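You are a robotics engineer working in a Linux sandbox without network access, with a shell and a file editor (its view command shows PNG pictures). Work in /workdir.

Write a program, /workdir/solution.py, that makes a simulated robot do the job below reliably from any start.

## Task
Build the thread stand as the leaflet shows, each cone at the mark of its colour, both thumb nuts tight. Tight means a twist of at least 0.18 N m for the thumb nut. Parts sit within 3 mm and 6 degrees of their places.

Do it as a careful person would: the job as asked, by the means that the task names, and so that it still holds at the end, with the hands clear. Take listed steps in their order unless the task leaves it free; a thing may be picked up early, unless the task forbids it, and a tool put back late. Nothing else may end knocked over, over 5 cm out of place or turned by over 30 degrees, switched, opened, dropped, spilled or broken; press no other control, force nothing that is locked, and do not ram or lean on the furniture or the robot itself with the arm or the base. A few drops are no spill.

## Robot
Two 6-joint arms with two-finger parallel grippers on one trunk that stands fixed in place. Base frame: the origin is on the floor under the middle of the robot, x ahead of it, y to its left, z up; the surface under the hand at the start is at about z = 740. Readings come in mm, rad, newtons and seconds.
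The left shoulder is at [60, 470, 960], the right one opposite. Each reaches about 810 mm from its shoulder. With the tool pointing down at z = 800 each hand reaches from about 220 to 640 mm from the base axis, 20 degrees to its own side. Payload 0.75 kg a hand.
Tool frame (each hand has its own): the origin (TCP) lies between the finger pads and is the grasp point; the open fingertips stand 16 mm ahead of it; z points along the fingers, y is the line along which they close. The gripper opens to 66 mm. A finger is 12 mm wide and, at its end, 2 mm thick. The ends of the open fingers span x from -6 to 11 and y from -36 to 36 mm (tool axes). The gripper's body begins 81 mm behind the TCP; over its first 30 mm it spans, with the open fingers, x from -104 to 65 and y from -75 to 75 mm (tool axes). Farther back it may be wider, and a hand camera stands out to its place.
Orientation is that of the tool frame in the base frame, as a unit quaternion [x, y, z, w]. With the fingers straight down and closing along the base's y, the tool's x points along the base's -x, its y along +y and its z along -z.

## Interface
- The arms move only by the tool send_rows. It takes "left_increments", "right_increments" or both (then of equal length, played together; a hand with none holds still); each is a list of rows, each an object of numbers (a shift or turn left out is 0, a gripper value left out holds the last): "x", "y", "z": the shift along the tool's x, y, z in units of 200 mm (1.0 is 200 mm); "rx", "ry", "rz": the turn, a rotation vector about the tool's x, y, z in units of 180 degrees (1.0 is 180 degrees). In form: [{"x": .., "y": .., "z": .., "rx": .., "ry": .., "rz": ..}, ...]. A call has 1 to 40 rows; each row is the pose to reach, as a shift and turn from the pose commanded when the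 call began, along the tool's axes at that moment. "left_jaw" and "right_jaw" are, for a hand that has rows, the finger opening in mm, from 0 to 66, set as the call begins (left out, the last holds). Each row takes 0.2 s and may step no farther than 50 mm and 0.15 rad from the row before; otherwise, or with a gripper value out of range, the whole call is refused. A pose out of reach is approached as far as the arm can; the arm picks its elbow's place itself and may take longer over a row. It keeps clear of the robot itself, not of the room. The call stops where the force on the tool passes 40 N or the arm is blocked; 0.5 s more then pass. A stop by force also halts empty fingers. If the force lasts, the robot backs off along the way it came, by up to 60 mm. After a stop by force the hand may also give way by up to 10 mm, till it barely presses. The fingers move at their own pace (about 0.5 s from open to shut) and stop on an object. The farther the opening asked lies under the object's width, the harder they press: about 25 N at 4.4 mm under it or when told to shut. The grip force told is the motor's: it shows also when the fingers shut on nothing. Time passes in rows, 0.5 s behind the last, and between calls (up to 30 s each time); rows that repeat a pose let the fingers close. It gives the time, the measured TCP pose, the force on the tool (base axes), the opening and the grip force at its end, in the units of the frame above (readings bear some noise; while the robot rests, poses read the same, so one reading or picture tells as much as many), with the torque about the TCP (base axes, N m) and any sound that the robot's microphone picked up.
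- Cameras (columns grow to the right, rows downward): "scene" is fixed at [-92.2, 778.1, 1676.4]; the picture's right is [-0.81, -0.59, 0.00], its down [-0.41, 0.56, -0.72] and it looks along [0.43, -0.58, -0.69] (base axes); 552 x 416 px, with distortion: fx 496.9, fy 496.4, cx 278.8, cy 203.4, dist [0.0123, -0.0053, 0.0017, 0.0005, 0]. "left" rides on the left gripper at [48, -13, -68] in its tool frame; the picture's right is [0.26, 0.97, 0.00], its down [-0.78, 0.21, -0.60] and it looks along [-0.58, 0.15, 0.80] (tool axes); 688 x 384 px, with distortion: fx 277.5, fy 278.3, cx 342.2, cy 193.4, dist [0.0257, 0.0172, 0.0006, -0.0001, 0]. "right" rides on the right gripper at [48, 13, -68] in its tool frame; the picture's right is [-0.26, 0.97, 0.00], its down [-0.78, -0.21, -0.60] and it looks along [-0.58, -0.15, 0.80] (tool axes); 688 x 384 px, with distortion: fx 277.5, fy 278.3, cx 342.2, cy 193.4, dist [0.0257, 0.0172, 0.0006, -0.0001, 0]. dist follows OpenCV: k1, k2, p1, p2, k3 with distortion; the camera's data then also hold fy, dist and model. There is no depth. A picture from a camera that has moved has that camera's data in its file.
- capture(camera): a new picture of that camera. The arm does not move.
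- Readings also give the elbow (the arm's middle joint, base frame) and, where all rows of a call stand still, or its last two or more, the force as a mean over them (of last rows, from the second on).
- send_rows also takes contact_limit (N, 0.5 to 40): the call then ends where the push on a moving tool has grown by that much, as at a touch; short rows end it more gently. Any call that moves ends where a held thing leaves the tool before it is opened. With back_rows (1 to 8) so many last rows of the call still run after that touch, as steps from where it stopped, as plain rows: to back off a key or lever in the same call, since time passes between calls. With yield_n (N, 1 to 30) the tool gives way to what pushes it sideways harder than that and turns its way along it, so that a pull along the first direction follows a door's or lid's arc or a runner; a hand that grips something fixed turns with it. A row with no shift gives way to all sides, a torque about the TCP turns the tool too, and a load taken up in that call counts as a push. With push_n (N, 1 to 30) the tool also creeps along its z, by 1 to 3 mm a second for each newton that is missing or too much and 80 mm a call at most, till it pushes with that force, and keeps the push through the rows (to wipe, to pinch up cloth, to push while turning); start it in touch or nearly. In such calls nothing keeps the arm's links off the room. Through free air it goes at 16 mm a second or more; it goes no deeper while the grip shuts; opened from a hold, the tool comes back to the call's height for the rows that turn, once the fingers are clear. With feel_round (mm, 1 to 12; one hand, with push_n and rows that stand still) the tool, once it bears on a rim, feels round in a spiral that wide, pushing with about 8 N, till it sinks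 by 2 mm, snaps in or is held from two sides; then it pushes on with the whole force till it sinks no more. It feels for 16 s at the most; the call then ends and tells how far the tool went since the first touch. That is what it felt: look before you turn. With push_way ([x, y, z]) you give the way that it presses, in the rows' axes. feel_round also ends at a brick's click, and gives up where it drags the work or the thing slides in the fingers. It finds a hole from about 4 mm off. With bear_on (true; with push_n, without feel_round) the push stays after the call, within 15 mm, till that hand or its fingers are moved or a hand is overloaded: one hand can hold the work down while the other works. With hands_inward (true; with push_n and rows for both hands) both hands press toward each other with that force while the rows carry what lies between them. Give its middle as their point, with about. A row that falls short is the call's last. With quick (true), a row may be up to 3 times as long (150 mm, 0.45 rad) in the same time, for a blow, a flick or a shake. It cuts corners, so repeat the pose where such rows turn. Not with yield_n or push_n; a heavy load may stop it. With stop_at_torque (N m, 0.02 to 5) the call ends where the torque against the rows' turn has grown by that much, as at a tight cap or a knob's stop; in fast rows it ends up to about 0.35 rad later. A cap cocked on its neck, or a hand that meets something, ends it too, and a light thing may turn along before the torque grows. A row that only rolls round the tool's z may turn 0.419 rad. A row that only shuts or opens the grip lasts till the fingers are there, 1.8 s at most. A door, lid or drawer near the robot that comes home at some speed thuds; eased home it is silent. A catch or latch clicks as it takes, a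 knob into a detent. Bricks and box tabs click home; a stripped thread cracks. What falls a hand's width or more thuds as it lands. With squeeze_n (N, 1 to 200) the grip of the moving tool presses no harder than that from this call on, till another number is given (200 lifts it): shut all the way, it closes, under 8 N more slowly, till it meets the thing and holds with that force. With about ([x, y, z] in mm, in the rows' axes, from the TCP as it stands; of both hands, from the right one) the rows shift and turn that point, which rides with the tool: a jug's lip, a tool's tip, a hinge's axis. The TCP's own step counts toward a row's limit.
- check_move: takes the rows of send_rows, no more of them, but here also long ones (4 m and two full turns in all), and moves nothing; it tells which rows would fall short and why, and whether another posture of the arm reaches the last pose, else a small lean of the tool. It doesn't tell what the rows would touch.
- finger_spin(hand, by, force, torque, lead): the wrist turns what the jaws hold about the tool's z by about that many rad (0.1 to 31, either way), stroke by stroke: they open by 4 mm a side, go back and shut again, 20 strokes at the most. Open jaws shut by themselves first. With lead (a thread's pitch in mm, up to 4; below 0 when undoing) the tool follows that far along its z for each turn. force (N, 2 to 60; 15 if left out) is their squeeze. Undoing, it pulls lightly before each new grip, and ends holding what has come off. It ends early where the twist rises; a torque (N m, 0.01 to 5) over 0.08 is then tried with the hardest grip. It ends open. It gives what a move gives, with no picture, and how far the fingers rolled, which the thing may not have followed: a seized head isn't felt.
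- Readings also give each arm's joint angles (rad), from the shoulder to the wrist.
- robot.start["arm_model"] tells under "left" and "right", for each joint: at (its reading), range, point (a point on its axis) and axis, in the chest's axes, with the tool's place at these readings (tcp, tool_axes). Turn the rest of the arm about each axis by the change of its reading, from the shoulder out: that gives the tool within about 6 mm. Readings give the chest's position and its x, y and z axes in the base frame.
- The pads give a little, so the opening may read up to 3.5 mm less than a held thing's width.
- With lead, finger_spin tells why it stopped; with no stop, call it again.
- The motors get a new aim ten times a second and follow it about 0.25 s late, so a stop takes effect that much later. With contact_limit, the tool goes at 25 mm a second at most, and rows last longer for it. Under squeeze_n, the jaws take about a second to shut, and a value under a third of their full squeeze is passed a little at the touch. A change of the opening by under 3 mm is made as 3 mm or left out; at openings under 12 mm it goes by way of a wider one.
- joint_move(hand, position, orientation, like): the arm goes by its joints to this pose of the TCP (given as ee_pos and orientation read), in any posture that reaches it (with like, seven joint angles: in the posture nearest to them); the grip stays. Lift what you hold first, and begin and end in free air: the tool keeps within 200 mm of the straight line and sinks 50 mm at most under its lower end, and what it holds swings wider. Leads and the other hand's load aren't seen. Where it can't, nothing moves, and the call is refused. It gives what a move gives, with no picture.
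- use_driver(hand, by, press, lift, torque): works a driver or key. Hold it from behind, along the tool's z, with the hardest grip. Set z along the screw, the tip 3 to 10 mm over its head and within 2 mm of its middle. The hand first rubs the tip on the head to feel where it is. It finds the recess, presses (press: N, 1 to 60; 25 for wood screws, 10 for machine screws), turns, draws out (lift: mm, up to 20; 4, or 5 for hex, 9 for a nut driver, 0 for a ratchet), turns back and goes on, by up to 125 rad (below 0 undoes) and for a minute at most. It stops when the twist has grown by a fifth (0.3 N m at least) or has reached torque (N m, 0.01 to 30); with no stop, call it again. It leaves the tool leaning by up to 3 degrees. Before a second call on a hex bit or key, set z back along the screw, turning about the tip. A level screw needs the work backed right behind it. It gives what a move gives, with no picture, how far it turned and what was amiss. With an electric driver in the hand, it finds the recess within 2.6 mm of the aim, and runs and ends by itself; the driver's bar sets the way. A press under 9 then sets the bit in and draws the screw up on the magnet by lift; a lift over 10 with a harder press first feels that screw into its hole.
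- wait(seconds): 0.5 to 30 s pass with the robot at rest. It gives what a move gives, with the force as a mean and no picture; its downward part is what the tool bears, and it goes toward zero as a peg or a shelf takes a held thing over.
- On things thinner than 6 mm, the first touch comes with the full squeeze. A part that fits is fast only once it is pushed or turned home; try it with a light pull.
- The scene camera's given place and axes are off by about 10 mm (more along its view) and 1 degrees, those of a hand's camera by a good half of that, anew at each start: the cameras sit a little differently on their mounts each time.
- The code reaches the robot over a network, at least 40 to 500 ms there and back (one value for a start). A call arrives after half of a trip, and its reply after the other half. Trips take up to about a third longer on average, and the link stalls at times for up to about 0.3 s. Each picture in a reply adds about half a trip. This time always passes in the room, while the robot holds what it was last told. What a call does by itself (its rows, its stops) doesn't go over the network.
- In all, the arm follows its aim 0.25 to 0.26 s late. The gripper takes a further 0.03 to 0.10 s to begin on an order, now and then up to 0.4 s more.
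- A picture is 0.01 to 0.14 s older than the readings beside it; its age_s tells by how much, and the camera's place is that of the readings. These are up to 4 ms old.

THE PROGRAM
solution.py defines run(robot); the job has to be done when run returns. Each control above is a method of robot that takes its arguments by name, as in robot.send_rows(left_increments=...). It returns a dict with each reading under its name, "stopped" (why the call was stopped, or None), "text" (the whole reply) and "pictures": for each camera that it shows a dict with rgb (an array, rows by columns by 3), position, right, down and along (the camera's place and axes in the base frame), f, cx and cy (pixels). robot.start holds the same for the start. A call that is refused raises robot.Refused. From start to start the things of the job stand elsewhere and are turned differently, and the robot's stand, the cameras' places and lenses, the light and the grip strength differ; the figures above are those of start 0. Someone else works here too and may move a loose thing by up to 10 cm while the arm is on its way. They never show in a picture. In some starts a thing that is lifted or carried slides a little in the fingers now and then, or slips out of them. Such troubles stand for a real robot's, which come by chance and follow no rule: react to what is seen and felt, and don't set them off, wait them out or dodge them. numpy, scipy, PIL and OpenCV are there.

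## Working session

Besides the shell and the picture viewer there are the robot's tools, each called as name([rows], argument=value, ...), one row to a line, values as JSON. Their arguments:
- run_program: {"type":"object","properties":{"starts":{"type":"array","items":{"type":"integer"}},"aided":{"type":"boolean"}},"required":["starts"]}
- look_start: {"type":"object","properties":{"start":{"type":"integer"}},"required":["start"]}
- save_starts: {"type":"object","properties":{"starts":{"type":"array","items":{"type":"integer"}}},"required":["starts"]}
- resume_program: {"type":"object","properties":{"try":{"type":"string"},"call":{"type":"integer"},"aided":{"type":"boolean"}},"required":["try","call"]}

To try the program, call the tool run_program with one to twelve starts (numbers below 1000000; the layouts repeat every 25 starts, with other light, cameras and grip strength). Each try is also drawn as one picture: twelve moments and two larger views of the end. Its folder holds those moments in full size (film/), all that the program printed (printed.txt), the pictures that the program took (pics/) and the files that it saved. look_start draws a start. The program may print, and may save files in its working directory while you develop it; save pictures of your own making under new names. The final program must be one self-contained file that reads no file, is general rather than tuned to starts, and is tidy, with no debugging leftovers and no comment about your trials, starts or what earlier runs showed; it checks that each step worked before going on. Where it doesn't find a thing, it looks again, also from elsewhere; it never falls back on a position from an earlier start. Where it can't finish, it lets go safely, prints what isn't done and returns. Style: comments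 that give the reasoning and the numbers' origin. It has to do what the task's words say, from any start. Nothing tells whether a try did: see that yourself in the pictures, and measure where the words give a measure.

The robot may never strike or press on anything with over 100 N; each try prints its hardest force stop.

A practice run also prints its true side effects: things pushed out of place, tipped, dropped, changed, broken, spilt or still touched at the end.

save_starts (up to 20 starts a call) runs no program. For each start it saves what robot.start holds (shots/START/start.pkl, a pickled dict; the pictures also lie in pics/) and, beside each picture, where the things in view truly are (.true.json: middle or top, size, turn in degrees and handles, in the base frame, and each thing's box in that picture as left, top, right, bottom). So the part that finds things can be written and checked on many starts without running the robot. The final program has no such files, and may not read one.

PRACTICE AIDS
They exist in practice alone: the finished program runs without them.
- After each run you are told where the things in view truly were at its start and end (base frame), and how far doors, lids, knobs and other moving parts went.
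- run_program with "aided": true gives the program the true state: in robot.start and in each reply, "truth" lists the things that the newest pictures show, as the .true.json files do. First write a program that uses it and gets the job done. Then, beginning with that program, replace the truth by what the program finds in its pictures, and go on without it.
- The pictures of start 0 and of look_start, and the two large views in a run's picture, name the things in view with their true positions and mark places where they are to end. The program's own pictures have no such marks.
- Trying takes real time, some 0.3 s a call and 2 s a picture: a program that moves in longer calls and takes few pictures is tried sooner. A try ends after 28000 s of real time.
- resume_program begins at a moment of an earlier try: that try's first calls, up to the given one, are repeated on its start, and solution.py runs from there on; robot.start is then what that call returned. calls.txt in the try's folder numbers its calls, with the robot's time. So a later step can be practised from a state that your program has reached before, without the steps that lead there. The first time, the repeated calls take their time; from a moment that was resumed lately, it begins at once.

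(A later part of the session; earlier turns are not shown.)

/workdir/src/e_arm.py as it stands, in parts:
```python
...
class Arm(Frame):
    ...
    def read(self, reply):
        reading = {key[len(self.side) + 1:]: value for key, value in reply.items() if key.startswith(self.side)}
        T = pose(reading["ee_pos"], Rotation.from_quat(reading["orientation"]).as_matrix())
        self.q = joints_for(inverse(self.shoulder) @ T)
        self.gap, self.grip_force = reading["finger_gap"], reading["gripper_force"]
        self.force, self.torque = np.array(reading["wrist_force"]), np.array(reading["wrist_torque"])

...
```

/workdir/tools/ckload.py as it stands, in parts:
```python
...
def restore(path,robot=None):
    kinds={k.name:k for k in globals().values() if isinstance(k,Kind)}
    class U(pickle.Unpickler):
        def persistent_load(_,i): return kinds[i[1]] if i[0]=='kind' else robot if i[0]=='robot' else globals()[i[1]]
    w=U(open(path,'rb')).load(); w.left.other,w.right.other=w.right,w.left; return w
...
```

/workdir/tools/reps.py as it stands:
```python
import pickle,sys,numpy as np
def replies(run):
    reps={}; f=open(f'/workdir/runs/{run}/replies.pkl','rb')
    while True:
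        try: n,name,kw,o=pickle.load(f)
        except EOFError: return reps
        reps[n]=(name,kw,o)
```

```bash
cd /workdir; cat > /tmp/x.py <<'E'
exec(open('/workdir/tools/ckload.py').read())
for run in sys.argv[1:]:
    for f in sorted(glob.glob(f'/workdir/runs/{run}/lk/*.pkl')):
        n=int(f[-8:-4])
        if 255<n<350:
            w=restore(f); a=w.left; print(n,((a.q-a.aim)*1000).round().astype(int),(a.sag*1000).round().astype(int),a.q.round(2))
E
python /tmp/x.py 022_start15; sed -n 385,411p runs/022_start15/log.txt | cut -c1-150
```

```text
257 [-3 49 -7 -4  8  5] [ 0  0 -2  0  3  0] [-0.48  0.69  1.49  0.05  0.77 -0.11]
260 [-6  6  8  4  3 -7] [ 0  0 -2  0  3  0] [-0.48  0.73  1.5   0.06  0.71 -0.12]
263 [ 2 47 -2  1 -5 -4] [ 0  0 -1  0  2  0] [-0.49  0.6   1.54  0.06  0.8  -0.12]
266 [-6 29 -5 -1 10 -7] [-1  0 -2  0  2 -1] [-0.44 -0.3   2.09  0.33  0.8  -0.53]
268 [-4  3 11 -7 10  3] [ 0  1 -2  0  2 -1] [-0.38 -0.04  2.07  0.4   0.57 -0.61]
270 [ -4   3  12 -12  10  12] [ 0  1 -2 -2  2  0] [-0.36  0.07  2.05  0.45  0.48 -0.65]
275 [ 3 41 16  0 -1 -7] [ 0  1 -2 -2  1  0] [-0.35  0.06  1.97  0.39  0.56 -0.58]
277 [ 2 12 12  9  4 -2] [-1  2 -2 -1  2  1] [-0.85  0.57  1.16 -0.44  1.    0.93]
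280 [ 1 14  7 10  4 -4] [-1  2 -2 -1  2  1] [-0.85  0.57  1.15 -0.44  1.    0.93]
284 [ 2  5 10  3 -7 10] [-1  2 -2 -1  1  1] [-0.85  0.58  1.23 -0.47  0.92  0.98]
285 [ 2  5 10  3 -7 10] [-1  2 -2 -1  1  1] [-0.85  0.58  1.23 -0.47  0.92  0.98]
288 [-4  5 -2  4  1 -1] [-1  2 -2 -1  1  1] [-0.84  0.61  1.25 -0.5   0.88  1.01]
289 [-4  5 -2  4  1 -1] [-1  2 -2 -1  1  1] [-0.84  0.61  1.25 -0.5   0.88  1.01]
292 [ 0 46  2 -7 -2  7] [ 0  1 -1 -1  1  1] [-0.79  0.48  1.31 -0.5   0.96  1.02]
295 [-4 18  2 -2 -4  0] [ 0  1 -1  0  1  0] [ 0.48 -0.54  2.08 -0.03  1.53  0.51]
298 [ 4  0 14 -5  9  3] [ 0  1 -1  0  1  0] [-0.37 -0.11  1.89  0.31  0.79 -0.47]
300 [-5  3 17  1  3 -6] [ 0  1  0  1  0 -1] [-0.33  0.12  1.87  0.35  0.57 -0.51]
302 [-3  2 19 -2  3 -1] [ 0  0  0  1  0 -1] [-0.31  0.22  1.84  0.37  0.51 -0.52]
307 [  1  46  18   5  -1 -10] [ 0  0  0  1  0 -1] [-0.3   0.23  1.75  0.32  0.59 -0.46]
309 [ 3 31 -3 -5  7  8] [-1  1  0  1  0  0] [-0.49 -0.25  2.28  0.5   0.62 -0.77]
311 [ 1 26  7  2 -1 -7] [-1  1  0  1  0  0] [-0.49 -0.26  2.29  0.51  0.61 -0.78]
319 [ 0  0 13 -4 -3 -1] [-1  1  0  2  0 -1] [-0.49 -0.19  2.32  0.56  0.54 -0.86]
320 [ 0  0 13 -4 -3 -1] [-1  1  0  2  0 -1] [-0.49 -0.19  2.32  0.56  0.54 -0.86]
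322 [ 4 33 14 -4  0  2] [-1  1  0  2  0 -1] [-0.49 -0.2   2.3   0.52  0.58 -0.82]
323 [ 4 33 14 -4  0  2] [-1  1  0  2  0 -1] [-0.49 -0.2   2.3   0.52  0.58 -0.82]
331 [ 1 -1  4  3 -3  0] [-1  1  0  2  0 -1] [-0.48 -0.19  2.31  0.5   0.55 -0.79]
332 [ 1 -1  4  3 -3  0] [-1  1  0  2  0 -1] [-0.48 -0.19  2.31  0.5   0.55 -0.79]
335 [  6   1  -6 -19   7  22] [-1  1  0  2  0 -1] [-0.46 -0.15  2.33  0.5   0.51 -0.81]
336 [  6   1  -6 -19   7  22] [-1  1  0  2  0 -1] [-0.46 -0.15  2.33  0.5   0.51 -0.81]
339 [ 6 27 16 -2 -3  5] [0 1 0 1 0 0] [-0.52 -0.33  2.31  0.42  0.7  -0.73]
343 [ 149   69  -12   -7 -106   93] [ 2  3 -2  0 -2  2] [-1.91 -0.9   2.44  0.45  1.64 -1.61]
345 [-54  23   8  27  -2 -82] [ 0  5 -3  2 -3  0] [-0.12 -0.37  2.18  0.06  0.99 -0.12]
347 [-52  25 -11  37  -1 -94] [-2  6 -4  2 -4 -2] [-0.1  -0.15  2.29  0.07  0.67 -0.13]
349 [-47  23 -14  40   1 -97] [-4  8 -5  2 -4 -4] [-0.08 -0.04  2.3   0.07  0.54 -0.13]
   #321 t605 l glide z47.8 miss [-1.21 -0.33 -1.43] rot [-0.    0.38 -0.09] F [ 0.1 -0.2 -4. ] g15.3 lag [ 4 33 14 -4  0  2] 
  #322 t605 r look cpu 2.2: foot[69/17] post[89/19][ 0.6 -0.8 -8.4][-0.3 -0.2 -0. ]
  #323 t605 l look cpu 0.9: post*[86/9][ 0.2  0.9 -0.9][ 0.3 -0.1  0. ] thumb[78/16][ 2.1 -2.  -0. ][-0. -0.  0.] leafl[99/5][-3.  0. -0.][ 0.  -0.  -
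   #324 t610 l glide z47.9 miss [ 1.01 -0.97 -0.14] rot [ 0.12 -0.12 -0.02] F [ 0.8 -0.9 -3.4] g15.3 lag [-4 30 15  5  3 -5] 
      trim asked [-0.4  0.   0.   0.   4.6  0. ] got [-0.6 -2.5 -1.  -2.   0.6  1.5]
      trim asked [2.6 0.  3.9 0.  0.  0. ] got [  5.    0.1   6.5 -14.1   4.4  11. ]
      trim asked [  6.7   0.    0.    0.  -10.1   0. ] got [ 11.8  -1.4   1.5  -0.9 -15.3   4.8]
      trim asked [-4.2  0.   2.2  0.   0.   0. ] got [ -4.3  -0.3   4.5  11.3   0.9 -13. ]
      trim asked [-4.6  0.   0.   0.  -0.3  0. ] got [-3.6  0.3  0.8 -3.1 -0.3  2.6]
   #330 t617 TAP beside [-0.42 -0.03] ended [-3.45  0.71 -9.3 ] F [ 1.2  0.6 -0.7]
  #331 t617 r look cpu 1.3: foot[78/15] post[85/17][ 3.3 -0.2 -0. ][-0.1 -1.  -0. ] thumb[86/24][-1.1  1.1  0. ][ 0. -0. -0.]
  #332 t617 l look cpu 1.0: cone[75/36][1.  1.5 0. ][-0.  0. -0.] post*[89/9][ 0.8  0.9 -0. ][ 0.3 -0.2 -0.1] leafl[99/6][ 4. -0.  0.][-0.  0.  0.]
   #333 t620 l glide z20.3 miss [-0.72 -0.28 -0.95] rot [ 0.1   0.19 -0.22] F [ 0.7 -1.   0.4] g15.3 lag [ -1   0  -2 -11   4   6] 
   #334 t621 l glide z14.8 miss [-0.51 -0.76 -0.23] rot [0.22 0.3  0.21] F [-0.5  0.2  4.3] g15.3 lag [  6   1  -6 -19   7  22] 
  #335 t621 r look cpu 1.1: foot[85/13]
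  #336 t621 l look cpu 0.8: cone[88/37][-0.4 -0.8  0. ][-0.  0.  0.] post*[89/9][-0.1  0.2  0.1][ 0.1 -0.  -0. ] leafl[90/6][-0.8 -0.  -0. ][-0. -0. -
   #337 t625 l jaw (34,) -> 34.3 f0.0 F [-0.3  0.3  1.2]
   #338 t627 l glide z232.0 miss [ 0.07  0.13 -0.18] rot [0.13 0.09 0.07] F [ 0.9  0.1 -2.1] g34.3 lag [ 6 27 16 -2 -3  5] 
  #339 t627 l look cpu 0.2: post[73/16][-0.  -0.  -1.1][ 0.1 -0.2 -0.1]
== checkpoint 339
  #340 t634 r travel [ 250. -400. 1040.] miss [ 0.01 -0.67  0.38] cpu 0.6 dur 7.3
   #341 send_rows: None ["left hand out of reach, approached as far as the arm can: row 20 (row 20: the arm would meet the robot's body; short by 9.0 
  #341 t640 l travel [ 103.  371. 1025.] miss [  6.43 -17.52  -2.86] cpu 0.2 dur 5.5
   #342 t641 l jaw (66.0,) -> 65.9 f0.1 F [ 0.4 -2.9 -0.3]
  #343 t641 l look cpu 0.5: foot[80/39][ 0.  -0.3  0. ][ 0. -0. -0.]
#343 t641 SEATED the left post True off [-0.28 -0.08 -1.12] tilt 0.1
== checkpoint 343
```

```bash
cd /workdir; ls; wc -l src/*.py; cat src/e_arm.py
```

```text
drop.json
drops
old
pics
runs
shots
solution.py
src
start0
tools
v
   154 src/a_geometry.py
   315 src/b_shapes.py
   212 src/c_vision.py
    78 src/d_belief.py
   211 src/e_arm.py
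   443 src/f_world.py
   115 src/g_trace.py
   269 src/h_plan.py
   332 src/i_handle.py
   329 src/j_job.py
  2458 total
# ----------------------------------------------------------------------------
# One arm: where its tool truly is, and how to get it to a pose.
# ----------------------------------------------------------------------------

class Trouble(Exception):
    """A step did not work; the job may try it again."""


# The true tool follows the readings to 0.3 mm once the shoulder's place, the
# joints' zeros and the camera's mount are known.  Their spreads follow the task's
# figures: some millimetres and 2 to 6 degrees, and a good half of 10 mm and 1 degree.
SHOULDER_SPREAD = spread(6, 3, 0.4)
ZERO_SPREAD = np.diag([0.015, 0.010, 0.012, 0.035, 0.035, 0.030]) ** 2
MOUNT_SPREAD = spread(3.5, 6.5, 0.6, 0.8)
READING_NOISE = spread(0.2, 0.2, 0.06, 0.06)

# A joint rests off its command by its sag, give or take its friction (rad).  Both grow with
# the lever at which the arm's weight acts on it (mm); the figures are fitted to free moves.
SAG = np.array([0, 6.8, 3.5, 15, 15, 0]) * 1e-5
FRICTION = np.array([3, 10, 6, 4, 4, 4]) * 1e-3
LOAD_FRICTION = np.array([0, 2.8, 0, 0, 0, 0]) * 1e-5

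FULL_GAP = 66.0
TAP = 9.0       # the arm gives by about 2 N a mm, so a tap that meets a rim presses with under 20 N


class Arm(Frame):
    """The tool's frame.  Its six errors in the filter are the joints' zeros."""

    def __init__(self, robot, side, belief):
        self.robot, self.side = robot, side
        self.shoulder = pose(np.add(robot.start["chest position"], robot.start["arm_model"][side]["point"][1]))
        super().__init__(belief, Frame(belief, None, self.shoulder, SHOULDER_SPREAD), None, ZERO_SPREAD)
        self.zeros, self.other = np.zeros(6), None
        self.read(robot.start)
        picture = robot.start["pictures"][side]
        axes = Rotation.from_matrix(np.array([picture[axis] for axis in ("right", "down", "along")]).T)
        mount = inverse(self.shoulder @ forward(self.q)) @ pose(picture["position"], axes.as_matrix())
        self.camera = Frame(belief, self, mount, MOUNT_SPREAD)
        self.aim, self.aim_known = self.q, False    # the commanded joint angles
        self.sag, self.friction = 0, FRICTION       # what this arm's own moves make of those figures
        self.pressed = False                        # whether the last move may have ended against something
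        self.load, self.held_gap = None, 0.0        # the part in the fingers, and their gap on it
        self.pinch = np.zeros(3)                    # where between the pads it is held
        self.opening, self.way_out = FULL_GAP, None     # after a setback: how far to open, where to take the TCP

    def correct(self, step):
        self.zeros = self.zeros + step

    def locate(self, q=None):
        q = (self.q if q is None else q) + self.zeros
        shoulder, J = self.parent.locate()
        J = adjoint(inverse(forward(q))) @ J
        J[:, self.block] += jacobian(q)
        return shoulder @ forward(q), J

    @property
    def pose(self):
        return self.tool(self.q)

    def tool(self, q):
        """The true tool poses at these joint readings."""
        return self.parent.pose @ forward(q + self.zeros)

    def joints(self, T):
        """The joint readings at which the tool truly is at these poses."""
        return joints_for(inverse(self.parent.pose) @ T) - self.zeros

    def spheres(self, q, gap, loaded=False):
        """Centres (..., n, 3) and radii of the spheres that fill the arm, and its load too."""
        elbow, wrist, tool = link_poses(q + self.zeros)
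        hand = hand_spheres(gap)
        if loaded and self.load:
            hand = np.vstack([hand, np.insert(apply(self.load.local, self.load.kind.outline), 3, 2.0, 1)])
        links = np.moveaxis(polyline([elbow / 2, elbow, (elbow + wrist) / 2, wrist], 4), 0, -2)
        centres = np.concatenate([apply(tool, hand[:, :3]), links], -2)
        return apply(self.parent.pose, centres), np.r_[hand[:, 3], polyline([[45], [55], [35], [35]], 4)[:, 0]]

    def read(self, reply):
        reading = {key[len(self.side) + 1:]: value for key, value in reply.items() if key.startswith(self.side)}
        T = pose(reading["ee_pos"], Rotation.from_quat(reading["orientation"]).as_matrix())
        self.q = joints_for(inverse(self.shoulder) @ T)
        self.gap, self.grip_force = reading["finger_gap"], reading["gripper_force"]
        self.force, self.torque = np.array(reading["wrist_force"]), np.array(reading["wrist_torque"])

    def order(self, control, **arguments):
        """Calls one of the robot's controls, and gives why it was stopped, if it was.
        The other arm is read too: it creeps while it waits."""
        reply = control(**arguments)
        self.read(reply)
        self.other.read(reply)
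        return reply["stopped"]

    def lags(self, q):
        """How far the joints rest off their commands at q: after turning forward, and back."""
        elbow, wrist, tool = link_poses(q + 1e-4 * np.eye(7, 6, -1))
        height = 0.35 * elbow[:, 2] + 0.45 * wrist[:, 2] + 0.2 * tool[:, 2, 3]      # of the centre of mass
        lever = (height[0] - height[1:]) / 1e-4
        return self.sag + SAG * lever + np.outer((-1, 1), self.friction + LOAD_FRICTION * np.abs(lever))

    def find_aim(self):
        """Rows count from the commanded pose, which a reading does not tell.  At the
        start and after a stop, a joint move to about the present pose fixes it."""
        if not self.aim_known:
            self.aim = np.clip(self.q - self.lags(self.q).mean(0), JOINT_LOW, JOINT_HIGH)
            T = self.shoulder @ forward(self.aim)
            self.order(self.robot.joint_move, hand=self.side, position=T[:3, 3].tolist(),
                       orientation=Rotation.from_matrix(T[:3, :3]).as_quat().tolist())
            self.aim_known = True

    def send(self, aims, **options):
        """Commands these joint angles row by row."""
        rows = []
        for before, after in zip([self.aim, *aims], aims):     # a row may take 50 mm and 0.15 rad
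            step = untwist(inverse(forward(before)) @ forward(after))
            count = int(max(np.linalg.norm(step[:3]) / 46, np.linalg.norm(step[3:]) / 0.14)) + 1
            rows += list(np.linspace(before, after, count + 1)[1:])
        while rows:
            back = inverse(forward(self.aim))
            steps = np.array([untwist(back @ forward(q)) for q in rows[:40]])
            count = max(1, np.logical_and.accumulate(np.linalg.norm(steps[:, 3:], axis=1) < 2.8).sum())
            steps = steps[:count] / np.repeat([200, np.pi], 3)
            options[self.side + "_increments"] = [dict(zip(("x", "y", "z", "rx", "ry", "rz"), step))
                                                  for step in steps.tolist()]
            stopped = self.order(self.robot.send_rows, **options)
            self.aim, rows = rows[count - 1], rows[count:]
            if stopped:
                self.aim_known = False
                raise Trouble(f"the {self.side} arm was stopped: {stopped}")

    def dropped(self):
        """Shut fingers close further when their load is gone."""
        return self.load is not None and self.gap < self.held_gap - 4

    def follow(self, path, free=True, hold=0):
        """Moves the joints along a path, one row a point.  Each joint's command leads
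        it by its friction.  A move that may touch something teaches nothing of that."""
        self.find_aim()
        last, run, aims = self.q, np.zeros(6), []
        low, high = self.lags(last)
        lag = np.clip(last - self.aim, low, high)
        strain, beyond = lag - (low + high) / 2, (last - self.aim - lag) * (not self.pressed)
        for q in path:
            low, high = self.lags(q)
            strain = np.clip(strain - 12 * (q - last), (low - high) / 2, (high - low) / 2)     # it turns round at once
            beyond = beyond * np.exp(-np.abs(q - last) / 0.03)
            run = np.clip(run + q - last, -0.025, 0.025)
            aims.append(np.clip(q - (low + high) / 2 - strain - beyond, JOINT_LOW - 0.05, JOINT_HIGH))
            last = q
        self.loosen(np.eye(6) * 3e-7 * np.abs(last - self.q).max())     # what the calibration leaves out
        self.pressed = not free
        self.send(aims + aims[-1:] * hold)
        if self.dropped():
            raise Trouble(f"the {self.load.kind.name} slipped out of the fingers")
        if free:
            surprise = np.clip(self.q - self.aim - np.where(run > 0, low, high), -0.012, 0.012) * (np.abs(run) > 0.02)
            self.sag = self.sag + 0.15 * surprise
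            self.friction = np.maximum(self.friction - 0.15 * surprise * np.sign(run), 0)

    def line(self, goal, step):
        """Joint angles along the straight way to a pose, step mm apart at most."""
        start = self.pose
        way = untwist(inverse(start) @ goal)
        count = int(max(np.linalg.norm(way[:3]), 200 * np.linalg.norm(way[3:])) / step) + 1
        path = self.joints(np.array([start @ twist(way * k / count) for k in range(1, count + 1)]))
        if not in_range(path, -0.03).all() or np.abs(np.diff([self.q, *path], axis=0)).max() > 1:
            raise Trouble(f"the {self.side} arm cannot go straight to {goal[:3, 3].round()}")
        return path

    def glide(self, goal, step=8.0, **options):
        self.follow(self.line(goal, step), **options)

    def miss(self, goal, point):
        """How far a point of the tool is from its place at the goal, in the room's axes."""
        return apply(self.pose, point) - apply(goal, point)

    def settle(self, goal, point):
        """Goes to a pose, and again while friction keeps a point of the tool too far from it.
        Each try misses by chance, so the 1.8 mm asked of the first grow to what a grip can bear."""
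        for within in np.linspace(1.8, 4.5, 7):
            self.glide(goal, 4, hold=1)
            if np.linalg.norm(self.miss(goal, point)) < within:
                return
        raise Trouble(f"the {self.side} hand does not get to {goal[:3, 3].round()}")

    def tap(self, goal, point, within):
        """Brings a point of the tool down through its place at the goal, from TAP mm above to TAP mm
        below if nothing stops it.  Gives how far beside that place it passed.  Elbow and wrist move
        in jerks of 1 to 3 mm, so they are trimmed by trial first; then only the shoulder turns."""
        q = self.joints(goal)
        levers = (apply(self.tool(q + 1e-4 * np.eye(6)), [point])[:, 0] - apply(self.tool(q), point)) / 1e-4
        down = np.eye(6)[1] / -levers[1, 2]         # the joints' turn that lowers the point by 1 mm,
        sink = down @ levers                        # and the way that it goes then
        self.glide(self.tool(q - TAP * down), 4, hold=1)
        for tries in itertools.count():
            miss = self.miss(goal, point)
            beside = (miss + miss[2] * sink)[:2]
            if np.linalg.norm(beside) < within * (1 + tries / 8) and miss[2] > 2 or tries == 8:
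                break
            joints, step = [0, 1, 2 if tries % 2 else 4], np.zeros(6)
            step[joints] = np.linalg.solve(levers[joints].T, -miss - TAP * sink)
            step[1] *= abs(step[1] / down[1]) > 4   # the height of hovering hardly matters
            self.follow([self.q + step], hold=1)
        self.follow(self.q + np.outer(np.linspace(0, miss[2] + TAP, 8)[1:], down), free=False)
        return beside

    def set_jaw(self, gap):
        """Opens the fingers, or shuts them (0), and waits for them."""
        self.find_aim()
        self.opening = gap or self.opening
        self.send([self.aim] * 2, **{self.side + "_jaw": float(gap)})
```

```bash
cd /workdir; cat src/h_plan.py
```

```text
# ----------------------------------------------------------------------------
# Planning: grips, free spots, places to look from, and ways between them.
# ----------------------------------------------------------------------------

class Hold:
    """How a kind is gripped: across this width, at one of these heights on its axis and with one of
    these leans (degrees, the best first), reach mm short of the fingertips.  A short part that
    lies against something can also be taken by its two ends, which are length apart."""

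    def __init__(self, width, opening, reach, heights, leans, azimuth=0.0, lean_cost=0.1, length=None):
        self.width, self.length, self.opening = width, length, opening
        self.pinch = np.array([3.2, 0.0, 16 - reach])       # the pads' middle line is at x = 3.2
        choices = [(pose(height * UP, leaning(azimuth, lean * DEG)),
                    abs(height - heights[0]) / 25 + abs(lean - leans[0]) * lean_cost)
                   for height, lean in itertools.product(heights, leans)]
        choices += [(pose(length / 2 * UP, turn(0, way * np.pi / 2)), 1.0) for way in (1, -1) if length]
        self.grips, self.costs = (np.array(column) for column in zip(*choices))
        self.grips = self.grips @ pose(-self.pinch)


# The hand's rail is 67 mm behind the TCP, so over a spindle the hand has to lean.
HOLDS = {DISH: Hold(21, 44, 6, [13], [30, 25, 35, 40, 45, 50]),
         HOLDER: Hold(28, 46, 6, [10], [25, 10, 15, 20, 30, 35, 40, 45, 50]),
         POST: Hold(16, 34, 12, [165, 150, 180], [35, 25, 40, 45, 50, 55, 60]),
         CONE: Hold(46.8, 66, 12, [125], [30, 20, 40, 50]),
         BAR: Hold(24, 44, 7, [4, 6.5, 9], [10, 0, 20, 30], azimuth=np.pi / 2),
         NUT: Hold(27.4, 44, 5, [12], [0, 10, 20, 30, 35, 40, 45, 50])}
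# A fallen part is gripped near its centre of mass, with whatever lean its two poses call for.
LEANS = np.arange(-180, 180, 5)
FALLEN_HOLDS = {HOLDER: Hold(28, 46, 6, [10], LEANS, lean_cost=0, length=HOLDER_TOP),
                NUT: Hold(27.4, 44, 5, [12], LEANS, lean_cost=0, length=NUT_TOP),
                CONE: Hold(46.8, 66, 12, [100, 125, 75, 50], LEANS[::2], lean_cost=0),
                POST: Hold(16, 34, 3, [130, 160, 100, 190, 70, 40], LEANS[::2], lean_cost=0)}

APPROACH = 55.0         # the hand comes and goes along its fingers, this far
NARROW, AMPLE = 4.0, 14.0       # the least clearance at a grip, and what is as good as any
JOINT_MM = np.array([450, 450, 350, 120, 150, 80])      # about how far a radian of each joint moves the hand


def hold_for(part):
    return part.fallen and FALLEN_HOLDS.get(part.kind) or HOLDS[part.kind]


class Move:
    """A part's way to a goal: by which arm, with which tool pose in the part's frame."""

    def __init__(self, score, arm, part, grip, goal):
        self.score, self.arm, self.part, self.grip, self.goal = score, arm, part, grip, goal
        self.hold = hold_for(part)


def best_of(moves):
    return max((move for move in moves if move and move.score > -np.inf), key=lambda move: move.score, default=None)


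class Planner(Tracer):
    def __init__(self, robot):
        super().__init__(robot)
        self.setbacks = 0       # since the last step was done; each makes the choices more random

    def distance(self, points, reach, but=()):
        """From points (n x 3) to the nearest thing but the bench; parts count only within reach."""
        free = SURROUNDINGS.distance(apply(inverse(self.leaflet.pose), points))
        for part in self.parts:
            if part not in but and not (part.lost and part.parent is None):
                local = apply(inverse(part.pose), points)
                near = ((local > part.kind.low - reach) & (local < part.kind.high + reach)).all(1)
                if near.any():
                    free[near] = np.minimum(free[near], part.kind.shape.distance(local[near]))
        return free

    def clearance(self, arm, q, gap, but=(), travelling=False):
        """The arm's least distance to anything, for joint angles (..., 6).  On the
        way its load counts too, and so do the other arm and parts that may be anywhere."""
        centres, radii = arm.spheres(q, gap, travelling)
        points, radii = centres.reshape(-1, 3), np.broadcast_to(radii, centres.shape[:-1]).ravel()
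        free = np.minimum(self.distance(points, 70, [*but, arm.load]), points[:, 2] - TABLE_Z) - radii
        if travelling:
            others, sizes = arm.other.spheres(arm.other.q, arm.other.gap)
            leeway = 60 if arm.other.load else 15       # with a load it is about to go down and back
            free = np.minimum(free, (cdist(points, others) - sizes).min(1) - radii - leeway)
            if self.lost():     # going lower than their tops is possible, but dear
                top = TABLE_Z + max(part.kind.high[2] for part in self.lost())
                free = np.minimum(free, np.maximum(points[:, 2] - radii - top, 15))
        else:
            free[radii == 0] *= 3       # the fingertips are placed by sight, and need less room
        return free.reshape(centres.shape[:-1]).min(-1)

    def rate(self, arm, kind, stands, grips, rise, but=()):
        """For parts standing at these poses (n) and these grips (m): the score of the best
        of the part's turns, and that turned grip.  The hand has to come in along its
        fingers and go up by rise, with room and well within its joints' ranges."""
        turned = kind.turns @ grips[:, None]
        T = stands[:, None, None] @ turned
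        usable = (T[..., 2, 2] < -0.3) & (np.abs(T[..., 2, 1]) < 0.62)     # from above, closing about level
        usable[usable] = in_range(arm.joints(T[usable]), 0.04)
        scores = np.where(usable, 0.0, -np.inf)
        for index in np.array_split(np.flatnonzero(scores == 0), 1 + (scores == 0).sum() // 300):
            at = T.reshape(-1, 4, 4)[index]
            q = arm.joints(np.array([at, backed(at, APPROACH / 2), backed(at, APPROACH),
                                     raised(at, rise / 2), raised(at, rise + 12)]))
            room = np.full(len(at), -np.inf)
            possible = in_range(q, 0.04).all(0)
            if possible.any():
                room[possible] = self.clearance(arm, q[:, possible], HOLDS[kind].opening, but).min(0)
            strain = (12 * np.maximum(0.6 - q[..., 2], 0) + 12 * np.maximum(0.45 - q[..., 4], 0)
                      + 1.5 * np.abs(q[..., 3]) + 0.7 * np.abs(q[..., 5])).max(0)
            strain += 8 * at[:, 2, 1] ** 2      # the first finger to touch would push the part up or down
            scores.flat[index] = np.where(room > NARROW, np.minimum(room, AMPLE) - strain, -np.inf)
        scores -= self.random.uniform(0, 1.5 * min(self.setbacks, 4), scores.shape)
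        return scores.max(-1), turned[np.arange(len(grips)), scores.argmax(-1)]

    def ways_to_take(self, arm, part):
        """The score and the grip for each way to take the part from where it is."""
        scores, grips = self.rate(arm, part.kind, part.pose[None], hold_for(part).grips, part.lift)
        return scores[0], grips[0]

    def link(self, arm, part, hold, scores, stands, rise):
        """Given the scores of the ways to hold at one end of a move: for each of these
        poses at its other end, the best score of the whole move and that way's number."""
        usable = np.flatnonzero(scores > -np.inf)
        if not len(usable) or not len(stands):
            return np.full(len(stands), -np.inf), np.zeros(len(stands), int)
        there = self.rate(arm, part.kind, stands, hold.grips[usable], rise, [part])[0]
        both = 0.8 * np.minimum(there, scores[usable]) + 0.1 * (there + scores[usable]) - hold.costs[usable]
        return both.max(1), usable[both.argmax(1)]

    def moves(self, part, stands, rise):
        """For each of these poses, the best single move that takes the part there, or None."""
        found = []
        for arm in self.arms:
            picks, grips = self.ways_to_take(arm, part)
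            scores, ways = self.link(arm, part, hold_for(part), picks, stands, rise)
            found.append([Move(score, arm, part, grips[way], stand) for score, way, stand in zip(scores, ways, stands)])
        return [best_of(options) for options in zip(*found)]

    @contextlib.contextmanager
    def supposing(self, poses):
        """Plans as if the parts in this dict stood at the poses given for them."""
        real = {part: (part.parent, part.local) for part in poses}
        for part, T in poses.items():
            part.parent, part.local = None, T
        yield
        for part in poses:
            part.parent, part.local = real[part]

    def without(self, part):
        return self.supposing({part: raised(part.pose, -500)})

    def spots(self, part, arms, count, tilt=0.0, sway=0.0):
        """Some poses in which the part has room on the bench, within reach of one arm out of each of
        these lists.  Its tilt may be larger by up to sway.  A part on its side may roll, and keeps off the edge."""
        kind = part.kind
        points = apply(self.leaflet.pose, self.random.uniform((BENCH_FRONT, MAT_EDGE, 0), (-20, 400, 0), (9000, 3)))
        points = points[self.distance(points + 2 * UP, 70, [part]) > min(kind.high[:2]) + 5]
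        for choice in arms:
            points = points[sum(np.linalg.norm(points - arm.shoulder[:3, 3], axis=1) < 760 for arm in choice)
                            + np.zeros(len(points)) > 0]
        points = points[:1500]
        yaws, sways = self.random.uniform(0, (2 * np.pi, sway), (len(points), 2)).T
        T = kind.lying(*points.T[:2], yaws, tilt + sways)
        body = apply(T, np.vstack([kind.outline, kind.body]))
        room = self.distance(body.reshape(-1, 3), 30, [part]).reshape(body.shape[:2]).min(1)
        front = apply(inverse(self.leaflet.pose), body)[..., 0].min(1) - BENCH_FRONT
        return T[(room > 9 + kind.high[2] / 40) & (front > (40 if tilt else 10 - 0.4 * kind.radius))][:count]

    def relays(self, part, goals, rise, meanwhile=(), tilt=0.0, sway=0.0):
        """Moves to free spots from which the part can go on to one of these poses, by another
        grip or the other hand, once other parts stand as the dict meanwhile has them."""
        hold = (FALLEN_HOLDS if tilt else HOLDS)[part.kind]
        takers = [arm for arm in self.arms if self.ways_to_take(arm, part)[0].max() > -np.inf]
        with self.supposing(dict(meanwhile)):
            ways = {arm: self.rate(arm, part.kind, goals, hold.grips, rise, [part])[0].max(0) for arm in self.arms}
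        givers = [arm for arm in ways if ways[arm].max() > -np.inf]
        spots = self.spots(part, [takers, givers], 200 if tilt else 120, tilt, sway)
        if not len(spots):
            return []
        resting = part.kind.lying(*apply(spots, [part.kind.middle])[:, 0].T[:2], np.arctan2(-spots[:, 0, 1], spots[:, 1, 1]), tilt)
        with self.supposing(dict(meanwhile)):
            onward = np.max([self.link(arm, part, hold, ways[arm], resting, LIFT)[0] for arm in givers], 0)
        if tilt:        # any new way of lying may help more than none
            onward = np.maximum(onward, self.random.uniform(-25, -15, len(onward)))
        moves = self.moves(part, spots[onward > -np.inf], LIFT)
        waiting = [other.pose[:2, 3] for other in self.known([part]) if other.parent is None]
        for move, score in zip(moves, onward[onward > -np.inf]):
            if move:        # the nearer the better, but the fingers will need room round the other parts too
                crowding = max(0, part.kind.radius + 55 - cdist([move.goal[:2, 3]], waiting).min())
                move.score = min(move.score, score) - np.linalg.norm((move.goal - part.pose)[:2, 3]) / 250 - crowding / 4
        return [move for move in moves if move]

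    def vantage(self, arm, points, distance, slant, along=None):
        """A free tool pose whose camera has most of these points in plain view, from about this far, looking
        about slant degrees off the vertical, and if possible along a given line.  None if there is none."""
        count, mount = 1500, arm.camera.local
        R = leaning(self.random.uniform(-np.pi, np.pi, count), self.random.normal(slant - 33, 9, count) * DEG)
        way = unit(R @ mount[:3, :3] @ (0, -0.2, 1) + self.random.normal(0, 0.2, (count, 3)))
        T = pose(np.mean(points, 0) - distance * way - R @ mount[:3, 3], R)
        q = arm.joints(T)
        usable = np.flatnonzero(in_range(q, 0.12) & (np.abs(q[:, 3]) < 1.2))[:150]
        usable = usable[self.clearance(arm, q[usable], FULL_GAP, travelling=True) > 22] if len(usable) else usable
        fringe = (np.asarray(points)[:, None] + 0.06 * distance * np.vstack([np.eye(3)[:2], -np.eye(3)[:2], [0, 0, 0]])).reshape(-1, 3)
        scores = [Shot(arm, q[k], self.open_view[arm]).plain(fringe, self.known()).mean()
                  - abs(np.arccos(-way[k, 2]) / DEG - slant) / 150 - np.abs(q[k] - arm.q).max() / 30 for k in usable]
        if not len(usable) or max(scores) < 0.15:
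            return None
        earlier = [unit(np.mean(points, 0) - shot.camera[:3, 3]) for shot in self.trail]    # a search needs new sides
        worth = cdist(way[usable], earlier + [UP]).min(1) if along is None else np.abs(way[usable] @ along)
        return T[usable[np.argmax(np.array(scores) * (0.5 + worth.clip(0, 0.7)))]]

    def stepping_stones(self, arm, goal, count=900):
        """Joint angles between which a way from the arm to the goal may lead: random ones,
        mostly higher and nearer the shoulder, and those straight up or back from either end."""
        T = arm.tool(arm.q + np.clip(self.random.uniform(-0.25, 1.25, (count, 1)), 0, 1) * (goal - arm.q))
        scale, home = self.random.uniform(15, 150, (count, 1)), unit((arm.shoulder - T)[:, :3, 3] * (1, 1, 0))
        T = shifted(T, scale * (0.8 * self.random.standard_normal((count, 3)) + 0.5 * home + UP))
        T[:, :3, :3] = turn(2, self.random.normal(0, scale[:, 0] / 300)) @ T[:, :3, :3]
        steps = np.array([20, 45, 80, 130, 200, 270, 340])
        ends = [away(arm.tool(end), steps) for away in (raised, backed) for end in (arm.q, goal)]
        q = arm.joints(np.vstack(ends + [T]))
        return q[in_range(q, 0.05)][:400]

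    def route(self, arm, goal, rounds=2):
        """Joint angles row by row from the arm to the goal.  A lazy roadmap: the cheapest way
        over the stones is checked, and costs more the closer it passes to anything."""
        nodes = np.vstack([arm.q, goal, self.stepping_stones(arm, goal)])
        room = self.clearance(arm, nodes, arm.gap, travelling=True)
        nodes, room = (a[(room > 14) | (np.arange(len(room)) < 2)] for a in (nodes, room))
        lengths, roomy, checked = cdist(nodes * JOINT_MM, nodes * JOINT_MM), np.clip(room, 10, 90), {}
        costs = lengths + 60 + lengths ** 2 / (roomy + roomy[:, None])      # until checked, long tight legs are suspect

        def along(a, b):
            return np.linspace(nodes[a], nodes[b], int(lengths[a, b] / 10) + 2)

        def check(a, b):
            free = self.clearance(arm, along(a, b), arm.gap, travelling=True)
            gone = np.linspace(0, lengths[a, b], len(free))
            floor = np.minimum(11, np.minimum(room[a] + 0.15 * gone, room[b] + 0.15 * gone[::-1]) - 1.5)
            costs[a, b] = costs[b, a] = (np.inf if (free < floor).any()
                                         else lengths[a, b] + 60 + 1.5 * np.maximum(32 - free, 0).sum())
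            checked[a, b], checked[b, a] = free, free[::-1]

        for _ in range(700):
            total, before = dijkstra(costs, indices=0, return_predecessors=True)
            if total[1] == np.inf:
                break
            way = [1]
            while way[0]:
                way.insert(0, before[way[0]])
            legs = list(zip(way, way[1:]))
            if all(leg in checked for leg in legs):
                if all(leg in checked for leg in itertools.combinations(way, 2)):
                    return np.vstack([paced(along(a, b), lengths[a, b], checked[a, b]) for a, b in legs])
                legs = itertools.combinations(way, 2)       # a free way: now try its short cuts
            for leg in set(legs) - set(checked):
                check(*leg)
        if rounds > 1:
            return self.route(arm, goal, rounds - 1)
        raise Trouble(f"the {arm.side} arm finds no free way")


def paced(line, length, room):
    """Rows along a straight line of joint angles: slower where there is little room,
    and starting and ending gently, since the arm lags and would cut the corner."""
    marks, done, rows = np.linspace(0, length, len(line)), 0.0, []
    while done < length:
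        near = room[np.abs(marks - done - 15) < 45].min()
        done += min(np.clip(near, 12, 42), 12 + 0.8 * done, 6 + 0.55 * (length - done))
        rows.append(line[0] + (line[-1] - line[0]) * min(done / length, 1))
    return np.array(rows + [line[-1]])
```

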